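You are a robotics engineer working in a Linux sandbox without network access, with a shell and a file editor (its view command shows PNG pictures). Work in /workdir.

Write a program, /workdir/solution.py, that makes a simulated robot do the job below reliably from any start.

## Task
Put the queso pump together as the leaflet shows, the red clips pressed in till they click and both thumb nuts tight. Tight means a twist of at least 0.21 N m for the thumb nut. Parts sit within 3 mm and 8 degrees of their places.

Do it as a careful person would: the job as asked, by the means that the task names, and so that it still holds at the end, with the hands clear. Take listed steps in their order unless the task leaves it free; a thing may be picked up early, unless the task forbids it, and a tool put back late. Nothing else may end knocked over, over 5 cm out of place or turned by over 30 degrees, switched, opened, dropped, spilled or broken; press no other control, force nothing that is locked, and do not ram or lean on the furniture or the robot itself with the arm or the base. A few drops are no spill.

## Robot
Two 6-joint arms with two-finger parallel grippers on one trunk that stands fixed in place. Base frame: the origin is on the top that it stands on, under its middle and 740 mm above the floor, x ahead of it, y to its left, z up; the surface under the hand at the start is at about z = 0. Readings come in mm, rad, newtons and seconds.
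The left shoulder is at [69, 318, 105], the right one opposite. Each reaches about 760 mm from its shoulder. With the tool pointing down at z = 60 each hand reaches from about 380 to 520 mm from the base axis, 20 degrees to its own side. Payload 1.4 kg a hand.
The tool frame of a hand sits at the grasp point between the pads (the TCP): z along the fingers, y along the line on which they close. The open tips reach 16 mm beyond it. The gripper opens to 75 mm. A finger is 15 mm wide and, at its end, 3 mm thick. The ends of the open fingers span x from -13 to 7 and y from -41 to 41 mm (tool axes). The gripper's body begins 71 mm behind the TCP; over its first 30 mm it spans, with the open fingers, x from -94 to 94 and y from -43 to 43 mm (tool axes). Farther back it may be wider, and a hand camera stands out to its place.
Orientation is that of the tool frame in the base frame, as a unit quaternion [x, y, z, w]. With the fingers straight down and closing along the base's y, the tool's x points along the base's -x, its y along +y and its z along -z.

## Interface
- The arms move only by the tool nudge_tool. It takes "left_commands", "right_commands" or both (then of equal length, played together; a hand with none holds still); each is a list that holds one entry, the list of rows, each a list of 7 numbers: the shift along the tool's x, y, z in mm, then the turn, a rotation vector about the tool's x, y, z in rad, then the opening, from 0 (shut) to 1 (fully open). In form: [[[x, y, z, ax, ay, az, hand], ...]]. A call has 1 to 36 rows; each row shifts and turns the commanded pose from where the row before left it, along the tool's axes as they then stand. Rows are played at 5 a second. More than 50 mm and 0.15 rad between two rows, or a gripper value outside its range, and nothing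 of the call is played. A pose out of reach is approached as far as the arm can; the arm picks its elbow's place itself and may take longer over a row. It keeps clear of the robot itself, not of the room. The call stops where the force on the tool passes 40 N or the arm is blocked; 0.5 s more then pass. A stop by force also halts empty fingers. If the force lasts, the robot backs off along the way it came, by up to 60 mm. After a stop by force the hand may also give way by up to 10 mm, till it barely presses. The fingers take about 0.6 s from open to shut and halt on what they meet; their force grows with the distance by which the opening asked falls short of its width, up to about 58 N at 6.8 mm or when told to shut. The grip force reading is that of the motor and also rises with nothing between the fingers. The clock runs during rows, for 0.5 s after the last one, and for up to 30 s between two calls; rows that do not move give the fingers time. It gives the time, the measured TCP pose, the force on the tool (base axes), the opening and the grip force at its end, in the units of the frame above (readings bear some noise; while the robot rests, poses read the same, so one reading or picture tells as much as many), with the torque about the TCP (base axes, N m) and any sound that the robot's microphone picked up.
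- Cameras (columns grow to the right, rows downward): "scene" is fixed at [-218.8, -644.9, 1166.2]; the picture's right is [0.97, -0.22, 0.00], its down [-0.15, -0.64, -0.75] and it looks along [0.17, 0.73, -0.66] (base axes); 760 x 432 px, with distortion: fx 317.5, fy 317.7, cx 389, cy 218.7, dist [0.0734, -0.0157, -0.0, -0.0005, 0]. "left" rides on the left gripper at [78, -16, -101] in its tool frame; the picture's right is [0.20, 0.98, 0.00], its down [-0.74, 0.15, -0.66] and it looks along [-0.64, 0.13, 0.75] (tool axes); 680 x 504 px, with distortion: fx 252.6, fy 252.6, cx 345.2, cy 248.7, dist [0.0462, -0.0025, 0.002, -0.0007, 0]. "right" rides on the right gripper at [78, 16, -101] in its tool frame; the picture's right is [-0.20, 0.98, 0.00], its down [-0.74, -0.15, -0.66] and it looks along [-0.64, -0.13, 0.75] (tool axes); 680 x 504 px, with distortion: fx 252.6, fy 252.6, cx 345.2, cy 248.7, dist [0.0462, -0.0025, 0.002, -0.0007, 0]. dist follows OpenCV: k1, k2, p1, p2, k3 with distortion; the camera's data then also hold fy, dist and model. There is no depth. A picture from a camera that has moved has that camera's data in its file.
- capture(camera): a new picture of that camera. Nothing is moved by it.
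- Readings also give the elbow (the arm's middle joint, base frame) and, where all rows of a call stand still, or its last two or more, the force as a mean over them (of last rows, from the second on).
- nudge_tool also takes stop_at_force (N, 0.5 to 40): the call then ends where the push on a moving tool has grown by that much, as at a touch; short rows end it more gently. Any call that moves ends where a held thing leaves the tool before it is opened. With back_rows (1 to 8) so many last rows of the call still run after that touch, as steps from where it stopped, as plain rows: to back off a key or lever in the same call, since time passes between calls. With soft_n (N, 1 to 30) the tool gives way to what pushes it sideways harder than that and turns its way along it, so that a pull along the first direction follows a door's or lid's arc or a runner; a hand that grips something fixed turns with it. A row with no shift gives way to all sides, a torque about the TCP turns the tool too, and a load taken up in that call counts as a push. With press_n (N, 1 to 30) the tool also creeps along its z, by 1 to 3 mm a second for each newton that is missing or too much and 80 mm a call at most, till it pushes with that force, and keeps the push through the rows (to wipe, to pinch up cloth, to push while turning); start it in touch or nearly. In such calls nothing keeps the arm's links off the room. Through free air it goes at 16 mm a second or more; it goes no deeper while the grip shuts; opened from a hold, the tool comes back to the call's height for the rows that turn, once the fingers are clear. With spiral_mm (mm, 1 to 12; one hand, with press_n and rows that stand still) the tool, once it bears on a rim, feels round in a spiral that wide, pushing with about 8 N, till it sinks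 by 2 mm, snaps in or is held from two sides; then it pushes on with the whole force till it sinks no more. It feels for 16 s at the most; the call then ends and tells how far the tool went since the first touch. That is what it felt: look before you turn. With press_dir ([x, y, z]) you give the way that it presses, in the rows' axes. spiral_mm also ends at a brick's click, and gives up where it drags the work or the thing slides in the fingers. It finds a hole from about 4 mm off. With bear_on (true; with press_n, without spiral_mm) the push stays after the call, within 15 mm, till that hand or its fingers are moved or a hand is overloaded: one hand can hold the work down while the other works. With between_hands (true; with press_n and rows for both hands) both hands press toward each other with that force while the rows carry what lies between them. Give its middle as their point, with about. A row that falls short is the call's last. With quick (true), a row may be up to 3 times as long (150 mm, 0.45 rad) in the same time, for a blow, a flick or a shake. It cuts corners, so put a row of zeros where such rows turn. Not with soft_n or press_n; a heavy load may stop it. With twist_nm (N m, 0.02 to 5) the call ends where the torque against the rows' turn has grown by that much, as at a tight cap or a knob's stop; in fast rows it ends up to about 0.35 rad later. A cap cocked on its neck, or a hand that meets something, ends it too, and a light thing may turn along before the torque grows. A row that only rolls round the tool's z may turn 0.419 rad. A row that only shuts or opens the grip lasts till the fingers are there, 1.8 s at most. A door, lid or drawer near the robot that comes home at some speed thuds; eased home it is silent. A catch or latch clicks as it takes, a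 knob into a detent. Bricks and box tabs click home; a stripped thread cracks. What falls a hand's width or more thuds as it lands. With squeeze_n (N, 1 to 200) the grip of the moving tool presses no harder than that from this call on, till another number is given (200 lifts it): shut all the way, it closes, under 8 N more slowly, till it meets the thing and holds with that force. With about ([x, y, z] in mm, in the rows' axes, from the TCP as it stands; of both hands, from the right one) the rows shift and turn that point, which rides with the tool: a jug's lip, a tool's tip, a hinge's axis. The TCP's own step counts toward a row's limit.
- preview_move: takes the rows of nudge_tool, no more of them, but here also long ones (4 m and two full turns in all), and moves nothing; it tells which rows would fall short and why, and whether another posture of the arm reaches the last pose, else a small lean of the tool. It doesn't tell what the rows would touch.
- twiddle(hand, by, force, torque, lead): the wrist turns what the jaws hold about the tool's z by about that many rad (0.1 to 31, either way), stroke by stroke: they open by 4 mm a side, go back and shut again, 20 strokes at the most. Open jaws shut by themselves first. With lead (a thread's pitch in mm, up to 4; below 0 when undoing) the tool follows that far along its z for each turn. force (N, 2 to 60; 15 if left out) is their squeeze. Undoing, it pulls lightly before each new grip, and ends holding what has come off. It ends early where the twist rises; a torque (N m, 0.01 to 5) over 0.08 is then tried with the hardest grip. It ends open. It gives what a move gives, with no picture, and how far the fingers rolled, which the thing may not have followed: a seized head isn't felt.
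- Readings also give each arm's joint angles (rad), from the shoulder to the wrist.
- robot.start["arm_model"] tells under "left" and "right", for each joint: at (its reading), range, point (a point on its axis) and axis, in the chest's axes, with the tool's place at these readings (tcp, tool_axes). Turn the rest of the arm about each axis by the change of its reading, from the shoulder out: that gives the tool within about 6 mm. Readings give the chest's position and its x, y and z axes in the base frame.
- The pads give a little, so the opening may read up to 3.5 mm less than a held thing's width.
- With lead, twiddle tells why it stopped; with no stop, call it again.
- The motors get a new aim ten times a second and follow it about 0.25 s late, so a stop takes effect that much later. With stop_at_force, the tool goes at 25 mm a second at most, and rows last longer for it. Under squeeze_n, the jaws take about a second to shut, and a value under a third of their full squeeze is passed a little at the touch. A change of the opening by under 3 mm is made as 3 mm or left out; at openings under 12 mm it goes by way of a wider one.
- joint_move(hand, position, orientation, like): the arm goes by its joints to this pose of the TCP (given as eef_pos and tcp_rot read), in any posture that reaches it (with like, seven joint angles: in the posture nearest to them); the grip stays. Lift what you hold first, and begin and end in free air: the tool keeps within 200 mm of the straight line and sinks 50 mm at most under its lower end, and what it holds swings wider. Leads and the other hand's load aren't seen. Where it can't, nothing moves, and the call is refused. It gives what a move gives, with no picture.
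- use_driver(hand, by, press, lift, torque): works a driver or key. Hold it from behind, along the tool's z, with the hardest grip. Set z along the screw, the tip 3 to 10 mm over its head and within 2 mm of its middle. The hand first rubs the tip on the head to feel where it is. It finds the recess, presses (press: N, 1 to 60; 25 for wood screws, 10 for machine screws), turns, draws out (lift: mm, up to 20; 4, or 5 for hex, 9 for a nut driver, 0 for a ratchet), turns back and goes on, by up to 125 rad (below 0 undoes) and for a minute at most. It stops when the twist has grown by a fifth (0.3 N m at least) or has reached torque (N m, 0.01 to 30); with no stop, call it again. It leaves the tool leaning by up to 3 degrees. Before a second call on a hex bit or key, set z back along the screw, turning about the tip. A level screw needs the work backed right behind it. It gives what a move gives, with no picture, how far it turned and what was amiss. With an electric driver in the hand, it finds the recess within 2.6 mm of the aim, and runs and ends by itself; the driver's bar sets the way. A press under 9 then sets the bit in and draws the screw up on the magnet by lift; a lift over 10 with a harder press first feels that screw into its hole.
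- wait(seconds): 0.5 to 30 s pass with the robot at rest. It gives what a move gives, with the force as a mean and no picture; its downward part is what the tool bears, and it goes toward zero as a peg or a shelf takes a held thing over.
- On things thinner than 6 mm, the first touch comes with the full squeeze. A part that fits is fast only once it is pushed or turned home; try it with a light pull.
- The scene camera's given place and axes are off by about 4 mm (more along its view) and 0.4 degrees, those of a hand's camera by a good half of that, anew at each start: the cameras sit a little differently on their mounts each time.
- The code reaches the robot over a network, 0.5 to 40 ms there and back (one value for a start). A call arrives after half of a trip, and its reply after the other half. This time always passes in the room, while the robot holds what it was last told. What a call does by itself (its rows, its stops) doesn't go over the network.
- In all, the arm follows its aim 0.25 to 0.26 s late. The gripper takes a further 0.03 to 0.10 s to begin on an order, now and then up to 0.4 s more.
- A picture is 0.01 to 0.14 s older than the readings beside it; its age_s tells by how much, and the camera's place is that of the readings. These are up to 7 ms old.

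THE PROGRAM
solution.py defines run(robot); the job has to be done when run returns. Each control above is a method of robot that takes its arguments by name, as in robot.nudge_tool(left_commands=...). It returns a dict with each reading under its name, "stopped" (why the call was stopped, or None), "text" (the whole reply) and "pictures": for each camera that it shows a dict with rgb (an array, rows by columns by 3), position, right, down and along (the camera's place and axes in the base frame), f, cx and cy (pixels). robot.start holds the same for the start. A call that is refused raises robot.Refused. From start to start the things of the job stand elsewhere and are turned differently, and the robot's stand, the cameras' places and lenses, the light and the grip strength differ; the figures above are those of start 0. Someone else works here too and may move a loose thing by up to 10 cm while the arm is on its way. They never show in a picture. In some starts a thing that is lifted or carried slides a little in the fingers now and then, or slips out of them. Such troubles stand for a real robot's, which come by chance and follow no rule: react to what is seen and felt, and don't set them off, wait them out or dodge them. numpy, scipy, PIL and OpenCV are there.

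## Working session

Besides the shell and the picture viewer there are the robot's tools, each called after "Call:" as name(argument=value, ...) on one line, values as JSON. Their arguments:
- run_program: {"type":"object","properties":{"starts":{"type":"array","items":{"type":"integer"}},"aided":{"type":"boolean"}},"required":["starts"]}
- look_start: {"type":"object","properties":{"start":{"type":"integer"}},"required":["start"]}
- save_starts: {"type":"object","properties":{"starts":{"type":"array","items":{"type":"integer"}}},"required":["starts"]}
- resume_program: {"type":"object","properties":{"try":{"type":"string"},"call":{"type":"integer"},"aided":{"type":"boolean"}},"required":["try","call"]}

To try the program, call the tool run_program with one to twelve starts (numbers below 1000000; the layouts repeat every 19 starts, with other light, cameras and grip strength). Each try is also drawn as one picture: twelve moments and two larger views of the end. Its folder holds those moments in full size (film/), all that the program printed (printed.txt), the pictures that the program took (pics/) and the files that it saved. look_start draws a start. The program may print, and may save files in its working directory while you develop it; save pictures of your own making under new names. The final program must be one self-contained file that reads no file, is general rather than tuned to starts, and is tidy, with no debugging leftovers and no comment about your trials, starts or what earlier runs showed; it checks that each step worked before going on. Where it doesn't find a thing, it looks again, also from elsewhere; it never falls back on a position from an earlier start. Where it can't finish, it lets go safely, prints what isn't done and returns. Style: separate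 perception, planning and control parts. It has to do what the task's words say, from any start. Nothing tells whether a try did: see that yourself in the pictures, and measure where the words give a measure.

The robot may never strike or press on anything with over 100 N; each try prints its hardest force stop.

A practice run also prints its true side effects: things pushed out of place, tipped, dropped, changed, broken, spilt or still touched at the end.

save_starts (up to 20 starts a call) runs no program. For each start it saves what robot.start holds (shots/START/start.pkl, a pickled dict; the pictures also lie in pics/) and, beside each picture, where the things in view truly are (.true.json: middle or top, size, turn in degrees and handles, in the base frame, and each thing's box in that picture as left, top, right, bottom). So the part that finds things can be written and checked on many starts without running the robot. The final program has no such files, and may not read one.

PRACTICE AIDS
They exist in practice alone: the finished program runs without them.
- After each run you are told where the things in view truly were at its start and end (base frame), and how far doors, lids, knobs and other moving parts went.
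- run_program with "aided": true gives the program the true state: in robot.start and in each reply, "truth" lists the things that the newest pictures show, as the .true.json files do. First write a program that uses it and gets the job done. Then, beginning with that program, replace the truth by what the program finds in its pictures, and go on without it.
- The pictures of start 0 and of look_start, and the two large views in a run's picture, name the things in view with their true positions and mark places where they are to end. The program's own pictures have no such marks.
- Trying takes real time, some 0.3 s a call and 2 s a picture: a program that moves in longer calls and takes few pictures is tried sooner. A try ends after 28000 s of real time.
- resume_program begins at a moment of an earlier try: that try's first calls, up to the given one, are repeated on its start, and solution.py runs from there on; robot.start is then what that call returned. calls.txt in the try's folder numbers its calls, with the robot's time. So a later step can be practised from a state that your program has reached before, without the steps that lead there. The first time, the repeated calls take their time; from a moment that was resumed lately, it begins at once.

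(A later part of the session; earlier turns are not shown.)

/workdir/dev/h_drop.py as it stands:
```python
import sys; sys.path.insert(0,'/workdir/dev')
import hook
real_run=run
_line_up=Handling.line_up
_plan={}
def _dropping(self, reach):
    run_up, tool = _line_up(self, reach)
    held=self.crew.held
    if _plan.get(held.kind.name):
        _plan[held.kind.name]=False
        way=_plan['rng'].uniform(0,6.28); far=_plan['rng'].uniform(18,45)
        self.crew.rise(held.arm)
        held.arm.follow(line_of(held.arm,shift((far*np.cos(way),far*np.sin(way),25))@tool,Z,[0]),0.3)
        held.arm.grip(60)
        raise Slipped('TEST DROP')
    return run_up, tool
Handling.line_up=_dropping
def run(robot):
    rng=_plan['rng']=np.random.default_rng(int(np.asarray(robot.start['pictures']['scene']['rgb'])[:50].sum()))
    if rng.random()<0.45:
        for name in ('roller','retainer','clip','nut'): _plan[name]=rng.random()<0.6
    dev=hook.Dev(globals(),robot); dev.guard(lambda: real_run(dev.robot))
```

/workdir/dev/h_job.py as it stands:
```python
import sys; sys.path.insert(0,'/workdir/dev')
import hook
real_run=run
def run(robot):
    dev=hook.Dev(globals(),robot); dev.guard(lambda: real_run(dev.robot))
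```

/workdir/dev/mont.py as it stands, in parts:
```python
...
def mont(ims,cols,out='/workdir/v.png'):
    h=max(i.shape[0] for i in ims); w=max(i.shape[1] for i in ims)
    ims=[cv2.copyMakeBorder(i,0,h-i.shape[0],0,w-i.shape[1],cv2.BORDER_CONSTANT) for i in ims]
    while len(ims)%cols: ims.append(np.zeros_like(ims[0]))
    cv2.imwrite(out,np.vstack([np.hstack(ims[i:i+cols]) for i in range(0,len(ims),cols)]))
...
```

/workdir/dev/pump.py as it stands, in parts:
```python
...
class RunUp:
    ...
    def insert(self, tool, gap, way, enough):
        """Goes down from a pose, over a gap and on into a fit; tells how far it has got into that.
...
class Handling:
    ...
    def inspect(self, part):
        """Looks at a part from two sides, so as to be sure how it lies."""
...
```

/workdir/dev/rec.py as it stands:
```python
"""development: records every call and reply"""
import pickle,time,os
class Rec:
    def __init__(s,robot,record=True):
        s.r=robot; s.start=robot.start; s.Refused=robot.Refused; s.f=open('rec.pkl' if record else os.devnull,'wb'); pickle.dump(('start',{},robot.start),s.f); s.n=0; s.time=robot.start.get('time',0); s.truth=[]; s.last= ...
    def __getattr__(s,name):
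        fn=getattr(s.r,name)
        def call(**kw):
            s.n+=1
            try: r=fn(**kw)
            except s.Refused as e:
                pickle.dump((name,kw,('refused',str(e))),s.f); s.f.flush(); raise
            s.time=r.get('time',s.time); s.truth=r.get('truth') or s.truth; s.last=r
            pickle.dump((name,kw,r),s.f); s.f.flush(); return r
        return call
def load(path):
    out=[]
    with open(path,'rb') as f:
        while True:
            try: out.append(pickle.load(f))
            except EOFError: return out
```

```bash
cd /workdir; cat > dev/t_x.py <<'E'
import sys; sys.path.insert(0,'/workdir/dev')
from ck import *
import inspect
print(inspect.getsource(hook.Dev)[:3000])
E
OMP_NUM_THREADS=1 python3 dev/t_x.py; grep -n "miss_\|onh_" dev/watch.py dev/h_job.py dev/h_drop.py; cat dev/mont.py
```

```text
class Dev:
    def __init__(s,G,robot,record=False):
        s.G=G; s.robot=Rec(robot,record); s.out=sys.stdout; s.log=open('log.txt','w',buffering=1); s.n=0; s.t0=time.time(); s.notes=[]; s.job=None
        os.makedirs('ov',exist_ok=True)
        def pr(*a):
            m=' '.join(map(str,a)); s.notes.append(f'[{s.robot.n}] '+m); s.say('!!',m)
            e=sys.exc_info()[1]
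            if e is not None and not isinstance(e,(G['Setback'],G['Lost'])): s.say(traceback.format_exc()); s.notes.append('TRACEBACK')
        G['print']=pr
        s.patch()
    def say(s,*a): print(f'[{s.robot.n} {s.robot.time:.0f}s]',*a,file=s.log)
    def overlay(s,tag,pic,items,margin=25):
        im=gam(np.ascontiguousarray(pic.rgb[:,:,::-1]),.7); U=[pic.edges_of(b,T)[1] for b,T in items]; A=np.vstack(U[:1]+[np.zeros((0,2))])
        if not len(A): A=np.array([[0,0],pic.size])
        c=(A.min(0)+A.max(0))/2; h=(A.max(0)-A.min(0)).max()/2+margin; lo=np.maximum(c-h,0).astype(int); hi=(c+h).astype(int); im=im[lo[1]:hi[1],lo[0]:hi[0]]
        f=400/max(im.shape[:2]); im=up(im,f)
        for u,col in zip(U,((0,255,0),(255,0,255),(0,255,255),(255,255,0))):
            for a,b in (u-lo+.5)*f-.5: cv2.circle(im,(int(a*16),int(b*16)),11,col,-1,cv2.LINE_AA,4)
        im=flip(im); s.n+=1; cv2.putText(im,f'{s.n} {tag}',(4,14),0,.5,(0,255,255)); cv2.imwrite(f'ov/{s.n:03d}.jpg',im); return f'ov{s.n}'
    def wrap(s,name,after,owner=None):
        fn=getattr(s.G[owner],name) if owner else s.G[name]
        def w(*a,**k):
            r=fn(*a,**k)
            try: after(r,*a,**k)
            except Exception: s.say('hook error',traceback.format_exc())
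            return r
        setattr(s.G[owner],name,w) if owner else s.G.__setitem__(name,w)
    def patch(s):
        G=s.G; g=type('g',(),G); DEG=G['DEG']
        def st(a,b,p): 
            d=G['step_between'](a,b,p); return f'{d[3:].round(1)} {(d[:3]/DEG).round(1)}deg'
        s.st=st
        s.wrap('fit_edges',lambda r,*a,**k: s.__dict__.setdefault('fits',[]).append(r) or s.fits.__delitem__(slice(0,-12)))
        sup=lambda n=1:' '.join(f'{f.support:.2f}/{f.length:.0f}' for f in s.fits[-n:])
        s.sup=sup
        exec(open('/workdir/dev/watch.py').read(),dict(G,G=G,s=s,st=st,sup=sup))
    # checkpoints
    def named(s):
        G=s.G; d={k:v for k,v in G.items() if isinstance(v,(G['Kind'],G['Body']))}
        d.update({k+'.body':v.body for k,v in list(d.items()) if isinstance(v,G['Kind'])}); d['robot']=s.robot
        d.update({'class '+k:v for k,v in G.items() if isinstance(v,type) and v.__module__==G['Kind'].__module__}); return d
    def save(s,obj,tag):
        ids={id(v):k for k,v in s.named().items()}
        class Pk(pickle.Pickler):
            def persistent_id(p,o): return ids.get(id(o))
            def reducer_override(p,o):
                if type(o).__name__=='Job' and tag!='survey': return (_new,(type(o),),dict({k:v for k,v in o.__dict__.items() if not callable(v)},pictures=[]))
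                if type(o).__name__
dev/watch.py:62:    if len(site.parts)==n and getattr(s,'hunted',None) and 3<len(s.hunted[1])<10: s.save(s.hunted,'miss_'+kind.name)
dev/watch.py:66:    s.save((kind,pictures,site),'onh_'+kind.name)
import cv2,numpy as np,pickle,sys
def mont(ims,cols,out='/workdir/v.png'):
    h=max(i.shape[0] for i in ims); w=max(i.shape[1] for i in ims)
    ims=[cv2.copyMakeBorder(i,0,h-i.shape[0],0,w-i.shape[1],cv2.BORDER_CONSTANT) for i in ims]
    while len(ims)%cols: ims.append(np.zeros_like(ims[0]))
    cv2.imwrite(out,np.vstack([np.hstack(ims[i:i+cols]) for i in range(0,len(ims),cols)]))
def up(im,f): return cv2.resize(im,None,fx=f,fy=f,interpolation=cv2.INTER_CUBIC)
def bgr(pic): return np.ascontiguousarray(pic['rgb'][:,:,::-1])
def flip(im): return cv2.rotate(im,cv2.ROTATE_180)
def gam(im,g=0.6): return (255*(im/255.)**g).astype(np.uint8)
def snaps(run,name=None): return [e for e in pickle.load(open(f'/workdir/runs/{run}/log.pkl','rb')) if e['kind']=='snap' and (name is None or e['name']==name)]
def zoom(pic,x0,y0,x1,y1,f,g=0.7,grid=20):
    """crop of the 180-degree flipped picture, with ticks in flipped pixel coordinates"""
    im=up(gam(flip(bgr(pic)),g)[y0:y1,x0:x1],f)
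    for x in range((x0//grid+1)*grid,x1,grid):
        X=int((x-x0+.5)*f); cv2.line(im,(X,0),(X,8),(0,255,255)); cv2.putText(im,str(x),(X-12,20),0,0.4,(0,255,255))
    for y in range((y0//grid+1)*grid,y1,grid):
        Y=int((y-y0+.5)*f); cv2.line(im,(0,Y),(8,Y),(0,255,255)); cv2.putText(im,str(y),(10,Y+4),0,0.4,(0,255,255))
    return im

def scatter(sets,xl,yl,title='',size=420):
    """sets: (x,y,colour or values,(lo,hi))"""
    im=np.full((size,size,3),255,np.uint8); f=lambda v,l:(np.asarray(v)-l[0])/(l[1]-l[0])*(size-1)
    for l,ax in ((xl,0),(yl,1)):
        step=10 if l[1]-l[0]<130 else 25 if l[1]-l[0]<330 else 50
        for v in np.arange(np.ceil(l[0]/step)*step,l[1],step):
            p=int(f(v,l)); 
            if ax==0: cv2.line(im,(p,0),(p,size),(225,)*3); cv2.putText(im,f'{v:.0f}',(p,size-3),0,.33,(0,0,0))
            else: cv2.line(im,(0,size-1-p),(size,size-1-p),(225,)*3); cv2.putText(im,f'{v:.0f}',(1,size-1-p),0,.33,(0,0,0))
    for x,y,c,*r in sets:
        cols=cv2.applyColorMap(np.clip((np.asarray(c)-r[0][0])/(r[0][1]-r[0][0])*255,0,255).astype('u1')[:,None],cv2.COLORMAP_JET)[:,0] if r else [c]*len(x)
        for a,b,k in zip(f(x,xl),f(y,yl),cols): cv2.circle(im,(int(a),size-1-int(b)),1,tuple(int(v) for v in k),-1)
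    cv2.putText(im,title,(40,14),0,.45,(0,0,0)); return im
```

View /workdir/runs/036_start276/ov/061.jpg

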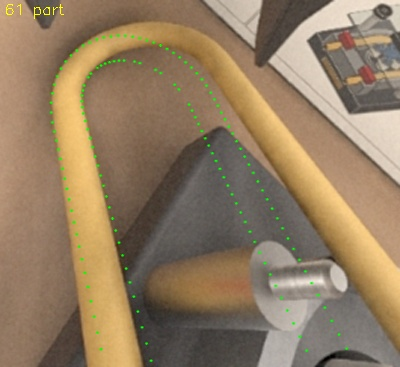

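```bash
cd /workdir; cat > dev/t_x.py <<'E'
import sys; sys.path.insert(0,'/workdir/dev')
from ck import *
r='/workdir/runs/036_start276/'
ims=[cv2.imread(r+'film/'+f) for f in ('07_471s.png','08_665s.png')]
print(ims[0].shape)
o=[cv2.imread(r+f'ov/{n:03d}.jpg') for n in (58,59,60,62)]
o=[cv2.resize(i,None,fx=.9,fy=.9) for i in o]
mont(ims,2,'/workdir/v.png'); mont(o,4,'/workdir/v2.png')
E
OMP_NUM_THREADS=1 python3 dev/t_x.py; sed -n 305,316p runs/036_start276/calls.txt
```

```text
(400, 640, 3)
305 598.6 s nudge_tool
306 600.3 s nudge_tool
307 602.5 s nudge_tool
308 602.5 s capture
309 604.1 s nudge_tool
310 604.2 s capture
311 605.0 s joint_move
312 607.7 s nudge_tool
313 608.6 s nudge_tool
314 611.0 s nudge_tool
315 611.0 s capture
316 614.3 s nudge_tool
```

View /workdir/v.png

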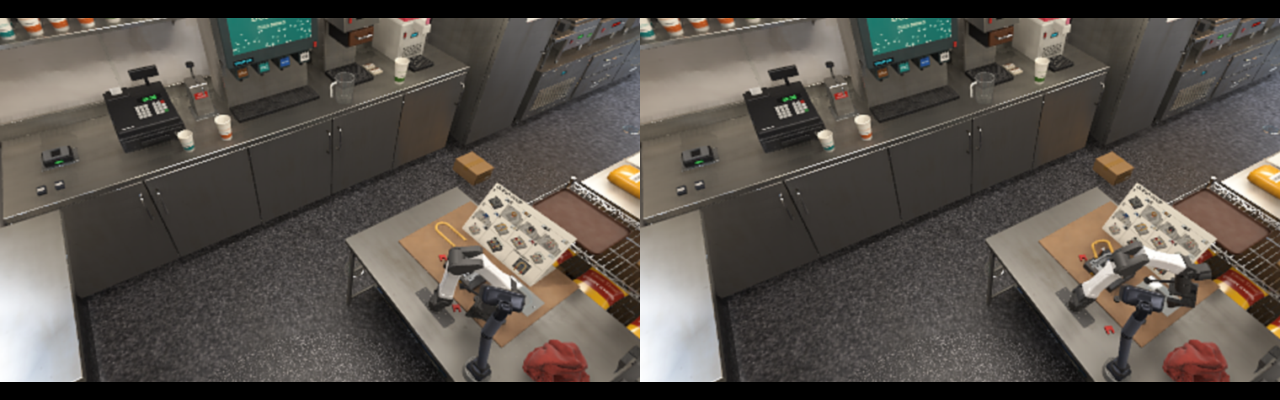

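```bash
cd /workdir; ls runs | awk -F_ '{print $1}' | sort | uniq -c | tail -22 | tr '\n' ' '; echo; for d in runs/02[0-9]_* runs/03[0-6]_*; do p=$d/printed.txt; [ -f $p ] && n=$(grep -o "[a-z]*: it has slipped in the fingers" $p | cut -d: -f1 | tr '\n' ' ') && [ -n "$n" ] && echo "$(basename $d): $n $(grep -o 'not done.*' $p | head -1 | cut -c1-50)"; done
```

```text
      1 013       1 014      12 015      12 016       4 019       1 020       3 021      10 022      10 023      12 024       1 025       1 026       1 027       1 028       1 029       1 030      12 031      12 032      12 033      12 034       8 035      11 036 
024_start209: cover  not done: cover, nut
029_start209: cover  
031_start221: clip clip  
031_start227: roller  
032_start244: bush  
032_start249: roller  
033_start250: clip  
033_start256: bush  
033_start259: nut  
034_start263: cover  
035_start262: bush roller  
036_start276: tube  not done: tube, clip, cover, nut
036_start277: clip  
```

```bash
cd /workdir; cat src/40_picture.py | sed -n 1,254p
```

```text
# ----------------------------------------------------------------------------------------------
# Perception: pictures and edges
# ----------------------------------------------------------------------------------------------

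def stated_pose(shot):
    """The pose of a camera as the robot states it."""
    pose = shift(shot['position'])
    left, _, right = np.linalg.svd(np.array([shot['right'], shot['down'], shot['along']], float).T)
    pose[:3, :3] = left @ right
    return pose


class Picture:
    """A picture with its lens; one from a hand also keeps the readings of that moment."""

    GRIPPER = np.s_[-74:-14, 280:420]        # where a hand's camera always shows the grey gripper

    def __init__(self, shot, arm=None, motors=None, heading=None, opening=None):
        self.rgb = np.asarray(shot['rgb'])
        self.size = np.array(self.rgb.shape[1::-1])
        self.focus = np.array([shot['f'], shot.get('fy', shot['f'])], float)
        self.centre = np.array([shot['cx'], shot['cy']], float)
        self.distortion = np.array(shot.get('dist', np.zeros(5)), float)
        self.stated = stated_pose(shot)
        self.arm, self.motors, self.heading, self.opening = arm, motors, heading, opening
        self.place_camera()

    @staticmethod
    def imagined(arm, joints):
        """A stand-in for the picture that an arm would take in a posture."""
        picture = copy(arm.sample_picture)
        picture.arm, picture.motors, picture.heading, picture.opening = arm, joints - arm.errors[:6], 0.0, FULL_OPENING
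        picture.place_camera()
        return picture

    def place_camera(self):
        """Works out the camera's pose from the arm's calibration as it now stands."""
        self.pose = self.stated
        if self.arm:
            self.tool = self.arm.tool(self.motors + self.arm.slip(self.motors, self.heading))
            self.pose = self.tool @ self.arm.camera
        self.from_world = inverse(self.pose)

    @property
    def eye(self):
        return place_of(self.pose)

    def pixels(self, points):
        """Where points show; those behind the camera fall far outside the picture."""
        local = apply(self.from_world, points)
        flat = local[..., :2] / np.maximum(local[..., 2:], 0.01)
        x, y = np.moveaxis(np.clip(flat, -3, 3), -1, 0)
        k1, k2, p1, p2, k3 = self.distortion
        r2 = np.minimum(x * x + y * y, 4)
        gain = 1 + r2 * (k1 + r2 * (k2 + r2 * k3))
        bent = np.stack([x * gain + 2 * p1 * x * y + p2 * (r2 + 2 * x * x),
                         y * gain + 2 * p2 * x * y + p1 * (r2 + 2 * y * y)], axis=-1)
        return np.clip(flat, -9, 9) * self.focus + (bent - np.clip(flat, -3, 3)) * self.focus + self.centre

    def shows(self, points, screens=()):
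        """Whether points lie in the picture, hidden neither by the hand nor by (body, pose) screens."""
        pixels = self.pixels(points)
        shown = ((pixels > 3) & (pixels < self.size - 4)).all(-1)
        screens = [(body, pose, 0.0) for body, pose in screens]
        if self.arm:
            screens.append((hand_body(round(self.opening)), self.tool, 0.8))
        for body, pose, grown in screens:
            back = inverse(pose)
            shown[shown] = ~body.hides(apply(back, points[shown]), apply(back, self.eye), grown)
        return shown

    def sample(self, pixels, image=None, smooth=cv2.INTER_LINEAR):
        """An image's values at a two-dimensional array of pixel places."""
        image = self.rgb if image is None else image
        return cv2.remap(image, pixels.astype('f4'), None, smooth, borderMode=cv2.BORDER_REPLICATE).astype('f4')

    @cached_property
    def cast(self):
        """The colour that the camera gives to grey: to the gripper, or to most of the room."""
        greys = (self.arm.sample_picture.rgb[self.GRIPPER] if self.arm else self.rgb).reshape(-1, 3) + 4.0
        return np.median(greys / greys[:, 1:2], axis=0).astype('f4')

    def colours(self, pixels):
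        """The colours at a two-dimensional array of pixel places, freed of the camera's cast."""
        return (self.sample(pixels) + 4) / self.cast

    def edges_of(self, body, pose, screens=()):
        """A body's edge points in view: their places, pixels, normals and lengths in the picture."""
        points, pieces = body.edges(apply(inverse(pose), self.eye))
        points, pieces = apply(pose, points), pieces @ pose[:3, :3].T
        shown = self.shows(points, screens)
        points, pixels = points[shown], self.pixels(points[shown])
        along = (self.pixels(points + pieces[shown] / 10) - pixels) * 10
        return points, pixels, unit(along)[:, ::-1] * (-1, 1), norm(along, axis=1)

    def nearest_edges(self, pixels, normals, span):
        """How far along each normal the likeliest edge within a span lies, and how clear it is."""
        offsets = np.arange(-span - 1, span + 1.01, 0.5)
        line = pixels[:, None] + offsets[:, None] * normals[:, None]
        aside = (normals[:, ::-1] * (-1, 1))[:, None]
        left, middle, right = (self.sample(line + k * aside, smooth=cv2.INTER_CUBIC) for k in (-1, 0, 1))
        profile = (left + middle + right) / 3
        across = norm(profile[:, 2:] - profile[:, :-2], axis=2)
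        lengthwise = norm(left - right, axis=2)[:, 2:-2] / 2
        before, here, after = across[:, :-2], across[:, 1:-1], across[:, 2:]
        contrast = (here - 0.8 * lengthwise - 1.5) / (4 + 0.06 * profile[:, 2:-2].mean(2))
        clarity = np.where((here >= before) & (here >= after), np.maximum(contrast, 0), 0)
        best = (np.sqrt(clarity) * np.exp(-0.5 * (offsets[2:-2] / (0.55 * span)) ** 2)).argmax(1)
        before, here, after, clarity = (a[np.arange(len(best)), best] for a in (before, here, after, clarity))
        between_samples = 0.25 * (before - after) / np.minimum(before - 2 * here + after, -1e-6)
        return offsets[2:-2][best] + np.clip(between_samples, -0.3, 0.3), np.minimum(clarity, 1)


class EdgeSearch:
    """Tells how well edge points match a picture, for every shift of up to reach pixels."""

    DIRECTIONS = 8

    def __init__(self, picture, pixels, reach):
        self.reach = reach
        self.low = np.maximum(pixels.min(0).astype(int), 0) - reach - 1
        high = np.maximum(np.minimum(pixels.max(0).astype(int), picture.size) + reach + 3, self.low + 2 * reach + 2)
        grid = np.stack(np.meshgrid(*map(np.arange, self.low, high)), -1)
        window = cv2.GaussianBlur(picture.sample(grid), (0, 0), 0.7)
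        gx, gy = (cv2.Sobel(window, -1, *order, scale=1 / 8) for order in ((1, 0), (0, 1)))
        xx, xy, yy = ((a * b).sum(2) for a, b in ((gx, gx), (gx, gy), (gy, gy)))
        slopes = np.array([np.sqrt(np.maximum(xx * c * c + 2 * xy * c * s + yy * s * s, 0))
                           for c, s in ring(1, around(self.DIRECTIONS) / 2)], 'f4')
        clear = np.maximum(slopes - np.roll(slopes, self.DIRECTIONS // 2, 0) - 1, 0)
        maps = np.tanh(clear / (5 + 0.09 * window.mean(2)))
        self.windows = np.lib.stride_tricks.sliding_window_view(maps, (2 * reach + 1,) * 2, axis=(1, 2))

    def scores(self, pixels, normals, lengths):
        """The length of edge that is matched, by the shift's row and column."""
        x, y = np.clip(np.round(pixels - self.low).astype(int) - self.reach, 0,
                       np.subtract(self.windows.shape[2:0:-1], 1)).T
        angles = np.arctan2(normals[:, 1], normals[:, 0])
        direction = np.round(angles / np.pi * self.DIRECTIONS).astype(int) % self.DIRECTIONS
        return np.tensordot(lengths.astype('f4'), self.windows[direction, y, x], 1)


@dataclass
class Fit:
    """A body's pose as pictures give it, and the share of its edges that they bear out."""
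    pose: np.ndarray
    support: float = 0.0
    length: float = 0.0
    information: np.ndarray = None

    @property
    def merit(self):
        """Ranks rival fits: edges that are borne out count for it, those that are not against."""
        return (self.support - 0.3) * self.length


def fit_edges(body, pose, pictures, spread, spans=(4, 3, 2, 2), screens=(), axes=np.eye(4), prior=None):
    """Moves a body till its edges lie on those of the pictures.

    spread says how far it may turn about and shift along the given axes from the prior pose.
    Several pictures may each be off by a little, as their cameras are not placed exactly.
    """
    prior = pose if prior is None else prior
    count = len(pictures)
    to_axes = np.kron(np.eye(2), axes[:3, :3].T) / np.asarray(spread, float)[:, None]
    stiffness = np.eye(6 + 2 * count) * (1.0 if count > 1 else 1e6)
    stiffness[:6, :6] = to_axes.T @ to_axes
    nudges = np.zeros((count, 2))
    for span in spans:
        middle, rates, misses, clarity, lengths = apply(pose, body.middle), [], [], [], []
        for index, picture in enumerate(pictures):
            points, pixels, normals, length = picture.edges_of(body, pose, screens)
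            if len(points):
                miss, clear = picture.nearest_edges(pixels + nudges[index], normals, span)
                local = apply(picture.from_world, points)
                slope = np.c_[normals, -np.sum(normals * local[:, :2], 1) / local[:, 2]]
                slope = (slope * picture.focus[0] / local[:, 2:]) @ picture.pose[:3, :3].T
                rate = np.c_[np.cross(points - middle, slope), slope, np.zeros((len(points), 2 * count))]
                rate[:, 6 + 2 * index:8 + 2 * index] = normals
                rates.append(rate), misses.append(miss), clarity.append(clear), lengths.append(length)
        if not rates:
            return Fit(pose)
        rates, misses, clarity, lengths = map(np.concatenate, (rates, misses, clarity, lengths))
        strain = np.r_[step_between(prior, pose, body.middle), nudges.ravel()]
        step = np.zeros(len(strain))
        for _ in range(4):
            agreement = 1 / (1 + ((misses - rates @ step) / (0.25 * span)) ** 2)
            weights = clarity * agreement ** 2 * np.minimum(lengths / 3, 1) / (0.15 * span) ** 2
            information = rates.T @ (rates * weights[:, None])
            step = np.linalg.solve(information + stiffness, rates.T @ (weights * misses) - stiffness @ strain)
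        pose, nudges = moved(pose, step[:6], middle), nudges + step[6:].reshape(-1, 2)
    borne_out = clarity * np.exp(-0.5 * ((misses - rates @ step) / 0.7) ** 2)
    return Fit(pose, lengths @ borne_out / lengths.sum(), lengths.sum(), information[:6, :6])


def slide_onto_edges(body, pose, picture, reach, screens=(), scales=(1,), yaws=(0,)):
    """A body's pose, swung about the camera by up to reach pixels to where its edges match best.

    Its distance from the camera is tried at the given scales, and its turn with the given yaws.
    """
    points, pixels, normals, lengths = picture.edges_of(body, pose, screens)
    if len(points) < 10:
        return pose
    middle = points.mean(0)
    changes = [moved(np.eye(4), np.r_[yaw * Z, (scale - 1) * (middle - picture.eye)], middle)
               for scale in scales for yaw in yaws]
    pixels = picture.pixels(apply(np.array(changes), points))
    search = EdgeSearch(picture, np.vstack(pixels), reach)
    scores = np.array([search.scores(variant, normals, lengths) for variant in pixels])
    best, row, column = np.unravel_index(scores.argmax(), scores.shape)
    local = apply(picture.from_world, middle)
    offset = np.r_[(np.array([column, row]) - reach) / picture.focus, 0]
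    return (picture.pose @ turn_between(unit(local), unit(local + offset * local[2])) @ picture.from_world
            @ changes[best] @ pose)


class Grid:
    """Cells on a level plane, onto which pictures are laid out as seen from above."""

    def __init__(self, low, high, cell):
        self.low, self.cell = np.asarray(low, float), cell
        self.places = np.stack(np.meshgrid(*(np.arange(a, b, cell) for a, b in zip(low, high)), indexing='ij'), -1)

    def lay_out(self, picture, height, screens=(), steep=0.4):
        """The colours that a picture shows for the cells at a height, and where it sees them steeply enough."""
        points = np.dstack([self.places, np.broadcast_to(height, self.places.shape[:2])])
        shown = picture.shows(points.reshape(-1, 3), screens).reshape(points.shape[:2])
        toward = picture.eye - points
        return picture.colours(picture.pixels(points)), shown & (toward[..., 2] > steep * norm(toward, axis=2))

    def stamp(self, outlines, radius):
        """A square pattern of cells around the origin, 1 within the convex outlines."""
        half = int(radius / self.cell)
        pattern = np.zeros((2 * half + 1, 2 * half + 1), 'f4')
        for outline in outlines:
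            cells = np.round((outline[:, ::-1] / self.cell + half) * 16).astype('i4')
            cv2.fillConvexPoly(pattern, cv2.convexHull(cells), 1, shift=4)
        return pattern

    def clear(self, values, corners):
        """Sets the values of the cells within a convex outline to zero."""
        cells = np.round((corners - self.low)[:, ::-1] / self.cell).astype('i4')
        cv2.fillConvexPoly(values, cv2.convexHull(cells), 0)

    def best_match(self, values, pattern, yaws):
        """The score and the level pose with which a pattern matches the cells' values best."""
        best = (-np.inf, None)
        for yaw in yaws:
            spin = cv2.getRotationMatrix2D((len(pattern) // 2,) * 2, yaw / DEG, 1)
            scores = cv2.filter2D(values, -1, cv2.warpAffine(pattern, spin, pattern.shape),
                                  borderType=cv2.BORDER_CONSTANT)
            if scores.max() > best[0]:
                cell = np.unravel_index(scores.argmax(), scores.shape)
                best = (scores.max(), shift((*self.places[cell], 0)) @ turn(Z, yaw))
        return best
```

```bash
cd /workdir; ls dev | tr '\n' ' '; echo; cat dev/h_job.py dev/h_drop.py; ls dev/h_*; sed -n '/def save/,$p' dev/hook.py
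```

```text
__pycache__ arm0.py ba.py ba0.py ba1.py ba2.py ba3.py ba4.py both.sh cal1.py cal11.pkl cal2.py cam.py ck.py data.py fake.py fing.py fr.py h_clip.py h_collect.py h_drop.py h_job.py h_near.py h_nut.py h_prev.py h_res.py h_tube.py hook.py kin.py lay.py mont.py ov.py pics.py pump.py pump_old.py rec.py res.py sights.pkl studs.pkl t_board.py t_board2.py t_cal.py t_cloth.py t_cloth2.py t_far.py t_lat.py t_model.py t_near.py t_parts.py t_plan.py t_push.py t_rad.py t_route.py t_seat.py t_self.py t_self2.py t_sight.py t_sv.py t_tube.py t_twin.py t_why.py t_why2.py t_why3.py t_x.py t_y.py watch.py x11.pkl 
import sys; sys.path.insert(0,'/workdir/dev')
import hook
real_run=run
def run(robot):
    dev=hook.Dev(globals(),robot); dev.guard(lambda: real_run(dev.robot))
import sys; sys.path.insert(0,'/workdir/dev')
import hook
real_run=run
_line_up=Handling.line_up
_plan={}
def _dropping(self, reach):
    run_up, tool = _line_up(self, reach)
    held=self.crew.held
    if _plan.get(held.kind.name):
        _plan[held.kind.name]=False
        way=_plan['rng'].uniform(0,6.28); far=_plan['rng'].uniform(18,45)
        self.crew.rise(held.arm)
        held.arm.follow(line_of(held.arm,shift((far*np.cos(way),far*np.sin(way),25))@tool,Z,[0]),0.3)
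        held.arm.grip(60)
        raise Slipped('TEST DROP')
    return run_up, tool
Handling.line_up=_dropping
def run(robot):
    rng=_plan['rng']=np.random.default_rng(int(np.asarray(robot.start['pictures']['scene']['rgb'])[:50].sum()))
    if rng.random()<0.45:
        for name in ('roller','retainer','clip','nut'): _plan[name]=rng.random()<0.6
    dev=hook.Dev(globals(),robot); dev.guard(lambda: real_run(dev.robot))
dev/h_clip.py
dev/h_collect.py
dev/h_drop.py
dev/h_job.py
dev/h_near.py
dev/h_nut.py
dev/h_prev.py
dev/h_res.py
dev/h_tube.py
    def save(s,obj,tag):
        ids={id(v):k for k,v in s.named().items()}
        class Pk(pickle.Pickler):
            def persistent_id(p,o): return ids.get(id(o))
            def reducer_override(p,o):
                if type(o).__name__=='Job' and tag!='survey': return (_new,(type(o),),dict({k:v for k,v in o.__dict__.items() if not callable(v)},pictures=[]))
                if type(o).__name__ in CL and not isinstance(o,type): return (_new,(type(o),),o.__dict__)
                return NotImplemented
        CL={k[6:] for k in s.named() if k.startswith('class ')}
        with open(f'ck_{s.robot.n:04d}_{tag}.pkl','wb') as f: Pk(f).dump(obj)
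    def load(s,path):
        names=s.named()
        class Un(pickle.Unpickler):
            def persistent_load(p,k): return names[k]
        s.robot.n=int(os.path.basename(path).split('_')[1])
        o=Un(open(path,'rb')).load()
        return fix(o) if hasattr(o,'crew') else o
    def guard(s,fn):
        try: fn()
        except Exception: s.notes.append(' '.join(traceback.format_exc().split('\n')[-5:])[-300:]); s.say(traceback.format_exc())
        print(f'sim {s.robot.time:.0f}s real {time.time()-s.t0:.0f}s cpu {time.process_time():.0f}s calls {s.robot.n}; '+' | '.join(s.notes)[:700],file=s.out)
def _new(c): return c.__new__(c)
def fix(o):
    site=o.site if hasattr(o,'site') else o
    site.__dict__.setdefault('missing',{})
    for p in site.parts:
        if 'home' not in p.__dict__: p.home=p.seat is not None and (p.kind.name!='nut' or p.__dict__.get('tight',False))
    if hasattr(o,'crew'):
        for a in o.crew.arms.values(): a.__dict__.setdefault('calls',0); a.__dict__.setdefault('calibrations',int(a in o.crew.ready)); a.model.__dict__.setdefault('handicap',0.0)
        o.handling.__dict__.setdefault('failed_picks',0); o.handling.__dict__.setdefault('stops_made',0)
    return o
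```

```bash
cd /workdir; cat src/80_crew.py src/48_tracking.py; grep -n "def tube_body" -A22 src/20_shapes.py; grep -n "def cover_body" -A25 src/20_shapes.py; sed -n 18,57p src/00_head.py
```

```text
# ----------------------------------------------------------------------------------------------
# Control: both arms at the site
# ----------------------------------------------------------------------------------------------

@dataclass
class Held:
    """A part in a hand."""
    arm: Arm
    kind: Kind
    grasp: Grasp
    origin: Reach

    @property
    def pose(self):
        return self.arm.tool @ inverse(self.grasp.pose)

    @property
    def load(self):
        return apply(inverse(self.grasp.pose), self.kind.skin)


class Crew:
    """The two arms at the site: one works while the other waits out of the way."""

    PARKED = {side: np.array([np.sign(foot[1]) * np.pi / 2, 0, -0.1, 1.35, 0, 0]) for side, foot in FOOT.items()}

    def __init__(self, robot, site):
        self.site = site
        self.arms = {side: Arm(robot, side) for side in FOOT}
        self.ready = []              # the arms that are calibrated
        self.working = None
        self.held = None

    @property
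    def spare(self):
        """The arm that is not calibrated, if there is one and it may yet be."""
        return next((arm for arm in self.arms.values() if arm not in self.ready and arm.calibrations < 3), None)

    @property
    def by_housing(self):
        return self.working is not None and norm(place_of(self.working.tool) - place_of(self.site.housing)) < 260

    def wake(self, arm):
        """Gives an arm a turn in which to be calibrated."""
        arm.calibrations += 1
        self.park()
        self.rise(arm)
        arm.anchor()

    def navigator(self, arm, without=None):
        """For an arm once it has its turn."""
        others = [(other.model, self.PARKED[other.side] if other is self.working else other.aim)
                  for other in self.arms.values() if other is not arm]
        return Navigator(arm.model, Terrain(self.site, others, without))

    def planner(self, kind, without=None):
        return Planner(self.site, {arm.side: self.navigator(arm, without) for arm in self.ready}, kind)

    def park(self):
        if self.working:
            self.go(self.working, self.PARKED[self.working.side], FULL_OPENING)
            self.working = None

    def rise(self, arm, opening=0.0):
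        """Lifts a hand till it has room to travel, even with its fingers so far open."""
        path = self.navigator(arm).ascent(arm.aim, max(opening, arm.width), self.held and self.held.load)
        if len(path) > 1:
            arm.follow(path, 0.35)

    def go(self, arm, posture, opening=None, rest=0):
        """Takes an arm to a posture, round all that is in the way."""
        if arm is not self.working:
            self.park()
            self.working = arm
        self.rise(arm, opening or 0.0)
        arm.refresh()
        route = self.navigator(arm).route(arm.aim, posture, opening or arm.width, self.held and self.held.load)
        arm.opening = opening or arm.opening
        arm.follow(route, 0.8 if self.held else 1.0, rest)

    def go_above(self, arm, tool, height, opening=None):
        self.go(arm, self.navigator(arm).above(tool, height, opening or arm.width), opening, rest=2)

    def pictures_from(self, arm, postures):
        pictures = []
        for posture in postures:
            with noted():
                self.go(arm, posture, None if self.held else FULL_OPENING, rest=2)
                pictures.append(arm.picture())
        return pictures

    def look_at(self, points, eyes=(), without=None, facing=Z):
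        """A picture of some points, by the working arm unless the other sees them much better."""
        screens, views = self.site.screens(points.mean(0), without), []
        for arm in [self.held.arm] if self.held else self.ready:
            cost, posture = next_view(self.navigator(arm), arm.aim, points, screens, eyes, facing)
            views.append((cost + arm.model.handicap + 1.5 * (arm is not self.working), arm, posture))
        cost, arm, posture = min(views, key=lambda view: view[0])
        return self.pictures_from(arm, [posture]) if np.isfinite(cost) else []

    def look_around(self, points, count, without=None, known=(), facing=Z):
        """Pictures of some points from several sides."""
        pictures = []
        for _ in range(count):
            pictures += self.look_at(points, [picture.eye for picture in [*known, *pictures]], without, facing)
        return pictures
# ----------------------------------------------------------------------------------------------
# Perception: following things that have been found
# ----------------------------------------------------------------------------------------------

def follow_housing(picture, site, held=()):
    """The housing's pose as a picture shows it.  If it has been moved, the site is told.

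    Where too little of it shows, the parts in it still tell whether it has been moved by much.
    """
    def fitted(body, hiding, reach):
        screens = [(part.kind.body, part.pose) for part in hiding] + list(held)
        start = slide_onto_edges(body, site.housing, picture, reach, screens)
        return fit_edges(body, start, [picture], (0.004, 0.004, 0.02, 3, 3, 0.8), (4, 3, 2, 2), screens,
                         prior=site.housing)

    fit = fitted(HOUSING, site.parts, 6)
    if fit.length < 300:
        fit = fitted(site.assembly(), [part for part in site.parts if not part.home], 12)
        in_place = norm(step_between(site.housing, fit.pose, 100 * Z)[3:5]) < 2.5
        if fit.length < 400 or in_place and fit.support > 0.38:
            return site.housing
    if fit.support < 0.5:
        raise Astray('the housing is not where it was')
    step = step_between(site.housing, fit.pose, 70 * Z) * (0, 0, 1, 1, 1, 0)
    if norm(step * (0, 0, 80, 1, 1, 0)) > 1.0:
        site.move_housing(moved(site.housing, step, place_of(site.housing)))
    return fit.pose


def register(picture, site, held=()):
    """Puts a picture's camera where the housing in it says; gives the way back to the arm's frame."""
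    back = follow_housing(picture, site, held)
    back = back @ inverse(site.housing)
    picture.pose, picture.tool = inverse(back) @ picture.pose, inverse(back) @ picture.tool
    picture.from_world = inverse(picture.pose)
    return back


def follow_rotor(pictures, site, held=()):
    """Corrects the pose of the mounted rotor, which turns a little on its shaft; its rollers go along."""
    rotor = next(part for part in site.parts if part.kind is ROTOR)
    rollers = [part for part in site.parts if part.kind is ROLLER and part.seat is not None]
    body, screens = ROTOR.body, [(HOUSING, site.housing), *held]
    for roller in rollers:
        body = body.joined(ROLLER.body, inverse(ROTOR.seats[0]) @ ROLLER.seats[roller.seat])
    centred = ROTOR.nearest_alike(site.seat(ROTOR, 0), rotor.pose)
    turned = likeliest(body, centred @ turn(Z, np.arange(-6, 7) * DEG), pictures, (0, 0, 0), screens, 2)
    fits = [fit_edges(body, start, pictures, (0.002, 0.002, 0.1, 0.4, 0.4, 0.2), (3, 2, 2), screens, prior=centred)
            for start in [rotor.pose, *turned]]
    fit = max(fits, key=lambda fit: fit.support + 0.02 * (fit is fits[0]))
    if fit.support > 0.4:
        for roller in rollers:
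            roller.pose = fit.pose @ inverse(rotor.pose) @ roller.pose
        rotor.pose = fit.pose


def follow_part(part, pictures, site, twins=False):
    """Corrects the pose of a loose part from pictures; tells whether the last one still shows it."""
    kind, screens = part.kind, site.screens(part.middle, part)
    start = likeliest(kind.body, part.pose[None], pictures, (7.5, 7.5, 0), screens)[0]
    fit = fit_edges(kind.body, start, pictures, (0.06, 0.06, 0.1, 3, 3, 1.5), (5, 4, 3, 2, 2), screens)
    if twins:
        fit = truest_twin(kind, fit, pictures, screens)
    fit = at_rest(kind, fit, pictures, screens, site) or above_ground(kind, fit, pictures, screens, site)
    last = fit_edges(kind.body, fit.pose, pictures[-1:], (0.03, 0.03, 0.03, 2, 2, 1), (4, 3, 2), screens)
    there = fit.support > kind.plain and (last.support > 0.45 or last.length < 40)
    if there:
        part.pose = fit.pose
    return there


def follow_held(kind, grasp, picture):
    """The grasp as a picture shows it, which differs if the part has slid; None if it's gone."""
    pose = picture.tool @ inverse(grasp.pose)
    stayed = fit_edges(kind.body, pose, [picture], (0.006, 0.006, 0.006, 0.3, 0.3, 0.3), (3, 2, 2))
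    best = fit_edges(kind.body, pose, [picture], (0.05, 0.15, 0.05, 3, 1, 3), (6, 4, 3, 2, 2), axes=picture.tool)
    if best.support < 0.65:
        pinch = apply(picture.tool, 10 * Z)
        tried = np.array([moved(pose, np.r_[angle * picture.tool[:3, 1], 0, 0, 0], pinch)
                          for angle in np.arange(-60, 61, 4 if kind.large else 10) * DEG])
        fits = [fit_edges(kind.body, start, [picture], (0.05, 0.15, 0.05, 3, 1, 3), (4, 3, 2, 2), axes=picture.tool)
                for start in likeliest(kind.body, tried, [picture], (9, 9, 0))]
        best = max(fits + [best], key=lambda fit: fit.merit)
    if stayed.support > best.support - 0.06:
        best = stayed
    return (Grasp(inverse(best.pose) @ picture.tool, grasp.width, 0.0, grasp.mounting_cost)
            if best.support > 0.42 else None)


def first_held(reach, kind, picture):
    """The grasp just after the fingers have shut, when the part still has its old height."""
    planned, found = inverse(reach.grasp.pose), inverse(picture.tool) @ reach.pose
    step = step_between(planned, found, kind.body.middle) * (0, 1, 0, 1, 0, 1)
    pose = picture.tool @ moved(planned, step, apply(planned, kind.body.middle))
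    fit = fit_edges(kind.body, pose, [picture], (0.012, 0.012, 0.05, 2, 2, 0.5), (5, 4, 3, 2, 2))
    return Grasp(inverse(fit.pose if fit.support > 0.5 else pose) @ picture.tool,
                 reach.grasp.width, 0.0, reach.grasp.mounting_cost)


def fit_at_seat(part, seat, pictures, site):
    """The fit of a part that has been put in: in its seat, or wherever it has stuck on the way.

    Nothing stops the tube from lying farther out along its legs, so that is tried as well.
    """
    def best_from(starts):
        return max((fit_edges(kind.body, start, pictures, (0.03, 0.03, 0.06, 0.7, 0.7, 1.5), (4, 3, 2, 2), screens)
                    for start in starts), key=lambda fit: fit.support)

    kind, screens = part.kind, site.screens(part.middle, part)
    down = best_from(part.pose @ shift(np.outer((-3, -1.5, 0, 1.5) if kind is TUBE else [0], X)))
    higher = shift(np.outer(np.arange(0, kind.entry + 5, 2.5), site.housing[:3, 2])) @ seat
    stuck = best_from(likeliest(kind.body, higher, pictures, (1.5, 1.5, 0), screens, 2))
    return stuck if stuck.support > down.support + 0.08 else down
206:def tube_body():
207-    body = Body(spacing=4.0)
208-    section = ring(7, around(8), (TUBE_BEND, 7))
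209-    section = np.c_[section[:, 0], np.zeros(8), section[:, 1]]
210-    sections = apply(turn(Z, np.linspace(-np.pi / 2, np.pi / 2, 9)), section)
211-    sections = [sections[0] - TUBE_LEG * X, *sections, sections[-1] - TUBE_LEG * X]
212-    for pair in zip(sections, sections[1:]):
213-        body.solid(*pair)
214-    body.arc(TUBE_BEND, 7, span=np.pi, thickness=7)
215-    for y in (TUBE_BEND, -TUBE_BEND):
216-        body.line((-TUBE_LEG, y, 7), (0, y, 7), 7)
217-        rim = np.c_[np.full(10, -TUBE_LEG), ring(7.1, around(10), (y, 7))]
218-        for pair in zip(rim, np.roll(rim, 1, 0)):
219-            body.line(*pair)
220-    return body
221-
222-
223-def clip_body():
224-    """Stands on its legs, which lie apart along y."""
225-    body = Body(spacing=2.0)
226-    body.block(rectangle(-6, 6, -16, 16), 15, 33)
227-    half = np.array([(16, 33), (16, 1.5), (14.5, 0), (8, 0), (8, 15)])
228-    profile = np.vstack([half, half[::-1] * (-1, 1)])
239:def cover_body():
240-    body = Body(spacing=3.5)
241-    body.prism(rectangle(-60, 60, -86, 86), 24, 28)
242-    body.prism(rectangle(-5.4, 5.4, -23.4, 23.4), 28, 46)
243-    bend = ring(56, np.linspace(-np.pi / 2, np.pi / 2, 9))
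244-    body.block(np.vstack([bend, [(-60, 56), (-60, -56)]]), 0, 24)
245-    for y in (POST_Y, -POST_Y):
246-        body.arc(3.75, 28, (0, y))
247-    return body
248-
249-
250-def nut_body():
251-    """Stands on its collar."""
252-    body = Body(spacing=1.8)
253-    body.cylinder(14.7, 5, 18, bore=3.0)
254-    body.cylinder(9, 0, 5, bore=3.0)
255-    return body
256-
257-
258-def board_body():
259-    body = Body(spacing=12.0)
260-    body.prism(rectangle(-270, 270, -330, 330), 0, BOARD_TOP)
261-    return body
262-
263-
264-def leaflet_body():
import cv2
import numpy as np
from numpy.linalg import norm
from scipy.spatial import ConvexHull
from scipy.spatial.transform import Rotation

DEG = np.pi / 180


class Setback(Exception):
    """A step did not work out; the message says what was seen or felt."""


class Astray(Setback):
    """The housing is no longer where it was."""


class Blocked(Setback):
    """A hand has met something that should not be there."""


class Slipped(Setback):
    """The robot has felt a held thing leave the fingers."""


class Lost(Exception):
    """The job cannot be finished."""


# A sum that has nothing to go on, such as a fit to an empty view, counts as a setback too.
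SETBACKS = (Setback, ArithmeticError, LookupError, ValueError, RuntimeError, cv2.error)


@contextmanager
def noted():
    """Prints a setback instead of passing it on."""
    try:
        yield
    except SETBACKS as setback:
        print(setback)
```

```bash
cd /workdir; cat dev/h_res.py; cat src/58_views.py; grep -n "housing_body" -A45 src/20_shapes.py | sed -n 1,60p; grep -n "^[A-Z_, ]* = " src/20_shapes.py
```

```text
import sys,glob; sys.path.insert(0,'/workdir/dev')
import hook
def run(robot):
    dev=hook.Dev(globals(),robot); dev.guard(lambda: exec(open('/workdir/dev/res.py').read(),dict(globals(),dev=dev,load=lambda p: dev.load(sorted(glob.glob('/workdir/runs/'+p))[0]))))
# ----------------------------------------------------------------------------------------------
# Planning: views
# ----------------------------------------------------------------------------------------------

def fan_of_views(navigator, board):
    """Postures in which a camera sweeps the board, once rolled to each side."""
    foot = navigator.model.foot
    low, high = np.clip(np.arctan2(board[1, 3] + np.array([-330, 330]) - foot[1, 3], 130), -65 * DEG, 65 * DEG)
    swings = np.linspace(high, low, int(np.ceil((high - low) / (33 * DEG))) + 1)
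    sweeps = [turn(Z, swings[::way]) @ shift((240, 0, 200)) @ turn(Y, -14 * DEG) @ turn(Z, way * np.pi / 2) @ DOWN
              for way in (1, -1)]
    return usable(navigator, foot @ np.vstack(sweeps))


def usable(navigator, tools):
    postures = navigator.model.solve(tools)
    postures = postures[navigator.in_reach(postures, 0.08)]
    postures = postures[apply(navigator.model.tool(postures), FINGERTIP)[:, 2] > navigator.terrain.strays + 8]
    return postures[navigator.free(postures, FULL_OPENING, navigator.TRANSIT + 4)]


def views_of(navigator, target, distances=(190, 250)):
    """Postures from which the camera has a point in the clear part of its picture."""
    turns = [turn(Z, around(12)) @ turn(Y, pitch * DEG) @ turn(X, roll * DEG) @ DOWN
             for pitch in (-35, -20, -5, 10, 25) for roll in (-25, 0, 25)]
    postures = np.zeros((0, 6))
    for aside in (0, 20, -20, 35, -35):
        if len(postures) < 25:
            sights = place_of(navigator.model.mount) + np.outer(distances,
                                                                apply(turn(X, aside * DEG) @ turn(Y, -15 * DEG), Z))
            tools = shift(target) @ np.vstack(turns)[:, None] @ shift(-sights)
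            postures = np.vstack([postures, usable(navigator, tools.reshape(-1, 4, 4))])
    return postures


def varied(postures, known, count):
    """Postures that differ as much as can be from the known ones and each other, as a short tour."""
    chosen, tour = list(known), [known[-1]]
    for _ in range(min(count, len(postures))):
        gaps = [norm((postures - other) * (1, 1, 1, 1, 1, 0.35), axis=1) for other in chosen]
        chosen.append(postures[np.min(gaps, 0).argmax()])
    waiting = chosen[len(known):]
    while waiting:
        tour.append(waiting.pop(np.argmin([np.abs(other - tour[-1]).max() for other in waiting])))
    return tour[1:]


def next_view(navigator, here, points, screens, eyes=(), facing=Z):
    """A posture near the present one that shows the points on a face, from a side that the eyes lack."""
    model, target = navigator.model, points.mean(0)
    postures = views_of(navigator, target, (150, 190, 240, 320))
    toward = place_of(model.tool(postures) @ model.camera) - target
    costs = (0.5 * np.abs(postures - here).max(1) + norm(toward, axis=1) / 150
             + 4 * np.maximum(0.75 - np.abs(unit(toward) @ facing), 0))
    for eye in eyes:
        costs += 5 * np.maximum(0.6 - norm(unit(toward) - unit(eye - target), axis=1), 0)
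    best = (np.inf, None)
    for index in np.argsort(costs)[:60]:
        if costs[index] < best[0]:
            hidden = 1 - Picture.imagined(model, postures[index]).shows(points, screens).mean()
            best = min(best, (costs[index] + 5 * hidden, postures[index]), key=lambda pair: pair[0])
    return best
136:def housing_body():
137-    body = Body(spacing=3.0)
138-    front, back, width = -92.15, -63.8, 62.1
139-    slot0, slot1, channel0, channel1, notch0, notch1 = -84.45, -71.65, 31.85, 47.2, 23.1, 55.9
140-    body.block(rectangle(-95, 71, -85.5, 85.5), 0, FLOOR - 1.5)
141-    body.block(rectangle(-93.5, 69.5, -84, 84), 0, FLOOR)
142-    body.block(rectangle(front, back, -width, width), FLOOR, LEDGE)
143-    bend = np.linspace(-np.pi / 2, np.pi / 2, 11)
144-    for inner, outer, top in ((CAVITY, RACE_OUTSIDE, LEDGE), (RACE_INSIDE, RACE_OUTSIDE, RACE_TOP)):
145-        for angles in zip(bend, bend[1:]):
146-            body.block(np.vstack([ring(inner + 0.3, angles), ring(outer, angles)]), FLOOR, top)
147-        for side in (1, -1):
148-            body.block(rectangle(back - 1, 1, side * inner, side * outer), FLOOR, top)
149-    body.block(rectangle(front, back, -notch0, notch0), LEDGE - 1, RACE_TOP)
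150-    for x0, x1 in ((front, slot0), (slot1, back)):
151-        body.block(rectangle(x0, x1, -channel0, channel0), LEDGE - 1, RACE_TOP)
152-        for side in (1, -1):
153-            body.block(rectangle(x0, x1, side * channel1, side * width), LEDGE - 1, RACE_TOP)
154-    for side in (1, -1):
155-        mirror = np.array([1, side])
156-        body.block(rectangle(front, back, notch1, width) * mirror, LEDGE - 1, RACE_TOP)
157-        wall = [(0, RACE_OUTSIDE), (back, RACE_OUTSIDE), (back, width), (front, width),
158-                (front, channel1), (slot0, channel1), (slot0, notch1), (slot1, notch1),
159-                (slot1, RACE_INSIDE), (0, RACE_INSIDE)]
160-        island = [(front, 0), (front, channel0), (slot0, channel0), (slot0, notch0), (slot1, notch0),
161-                  (slot1, channel0), (back, channel0), (back, 0)]
162-        body.outline(wall * mirror, RACE_TOP, closed=False)
163-        body.outline(island * mirror, RACE_TOP, closed=False)
164-        body.line((back, side * CAVITY, LEDGE), (0, side * CAVITY, LEDGE))
165-        body.line((front, side * channel0, LEDGE), (front, side * channel1, LEDGE))
166-        for x in (front, back):
167-            body.line((x, side * width, FLOOR), (x, side * width, RACE_TOP))
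168-        body.cylinder(8, FLOOR, POST_TOP, (0, side * POST_Y))
169-        body.cylinder(2.55, POST_TOP, STUD_TOP, (0, side * POST_Y))
170-    for radius, z in ((RACE_OUTSIDE, RACE_TOP), (RACE_INSIDE, RACE_TOP), (CAVITY, LEDGE)):
171-        body.arc(radius, z, span=np.pi)
172-    body.prism(rectangle(-5, 5, -5, 5), FLOOR, SHAFT_TOP - 3)
173-    body.prism(rectangle(-3.5, 3.5, -3.5, 3.5), SHAFT_TOP - 0.8, SHAFT_TOP)
174-    return body
175-
176-
177-def ring_body(radius, bore, height):
178-    body = Body(spacing=1.8)
179-    body.cylinder(radius, 0, height, bore=bore)
180-    return body
181-
--
274:HOUSING, BOARD, LEAFLET = housing_body(), board_body(), leaflet_body()
275-
276-FULL_OPENING = 75.0
277-FINGERTIP = np.array([-1.0, 0.0, 16.0])
278-# A finger's sections in the tool frame: z, least and greatest x, thickness.
279-FINGER = ((16, -7, 5, 3), (0, -15, 7.5, 5.5), (-12, -21, 9, 8), (-30, -34, 10, 16.5),
280-          (-50, -48, 10, 27), (-62, -66, 10, 29))
281-FINGER_ROOT = ((-30, -54, 10, 18.5), (-62, -88, 10, 29))       # the room that its upper half takes up
282-
283-
284-def fingers_body(opening, sections=FINGER):
285-    body = Body()
286-    for side in (1, -1):
127:FLOOR, LEDGE, RACE_TOP, SHAFT_TOP, POST_TOP, STUD_TOP = 40.0, 58.0, 74.0, 89.3, 98.0, 116.0
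128:CAVITY, RACE_INSIDE, RACE_OUTSIDE = 32.3, 47.65, 56.2
129:TUBE_BEND, TUBE_LEG = 39.5, 117.5
130:SLOT_X, POST_Y = -78.0, 72.0
131:PINS = rectangle(-15, 15, -15, 15)
132:BOARD_TOP = 12.0
133:LEAFLET_ON_BOARD = shift((74.5, 0, BOARD_TOP))
274:HOUSING, BOARD, LEAFLET = housing_body(), board_body(), leaflet_body()
276:FULL_OPENING = 75.0
277:FINGERTIP = np.array([-1.0, 0.0, 16.0])
279:FINGER = ((16, -7, 5, 3), (0, -15, 7.5, 5.5), (-12, -21, 9, 8), (-30, -34, 10, 16.5),
281:FINGER_ROOT = ((-30, -54, 10, 18.5), (-62, -88, 10, 29))       # the room that its upper half takes up
```

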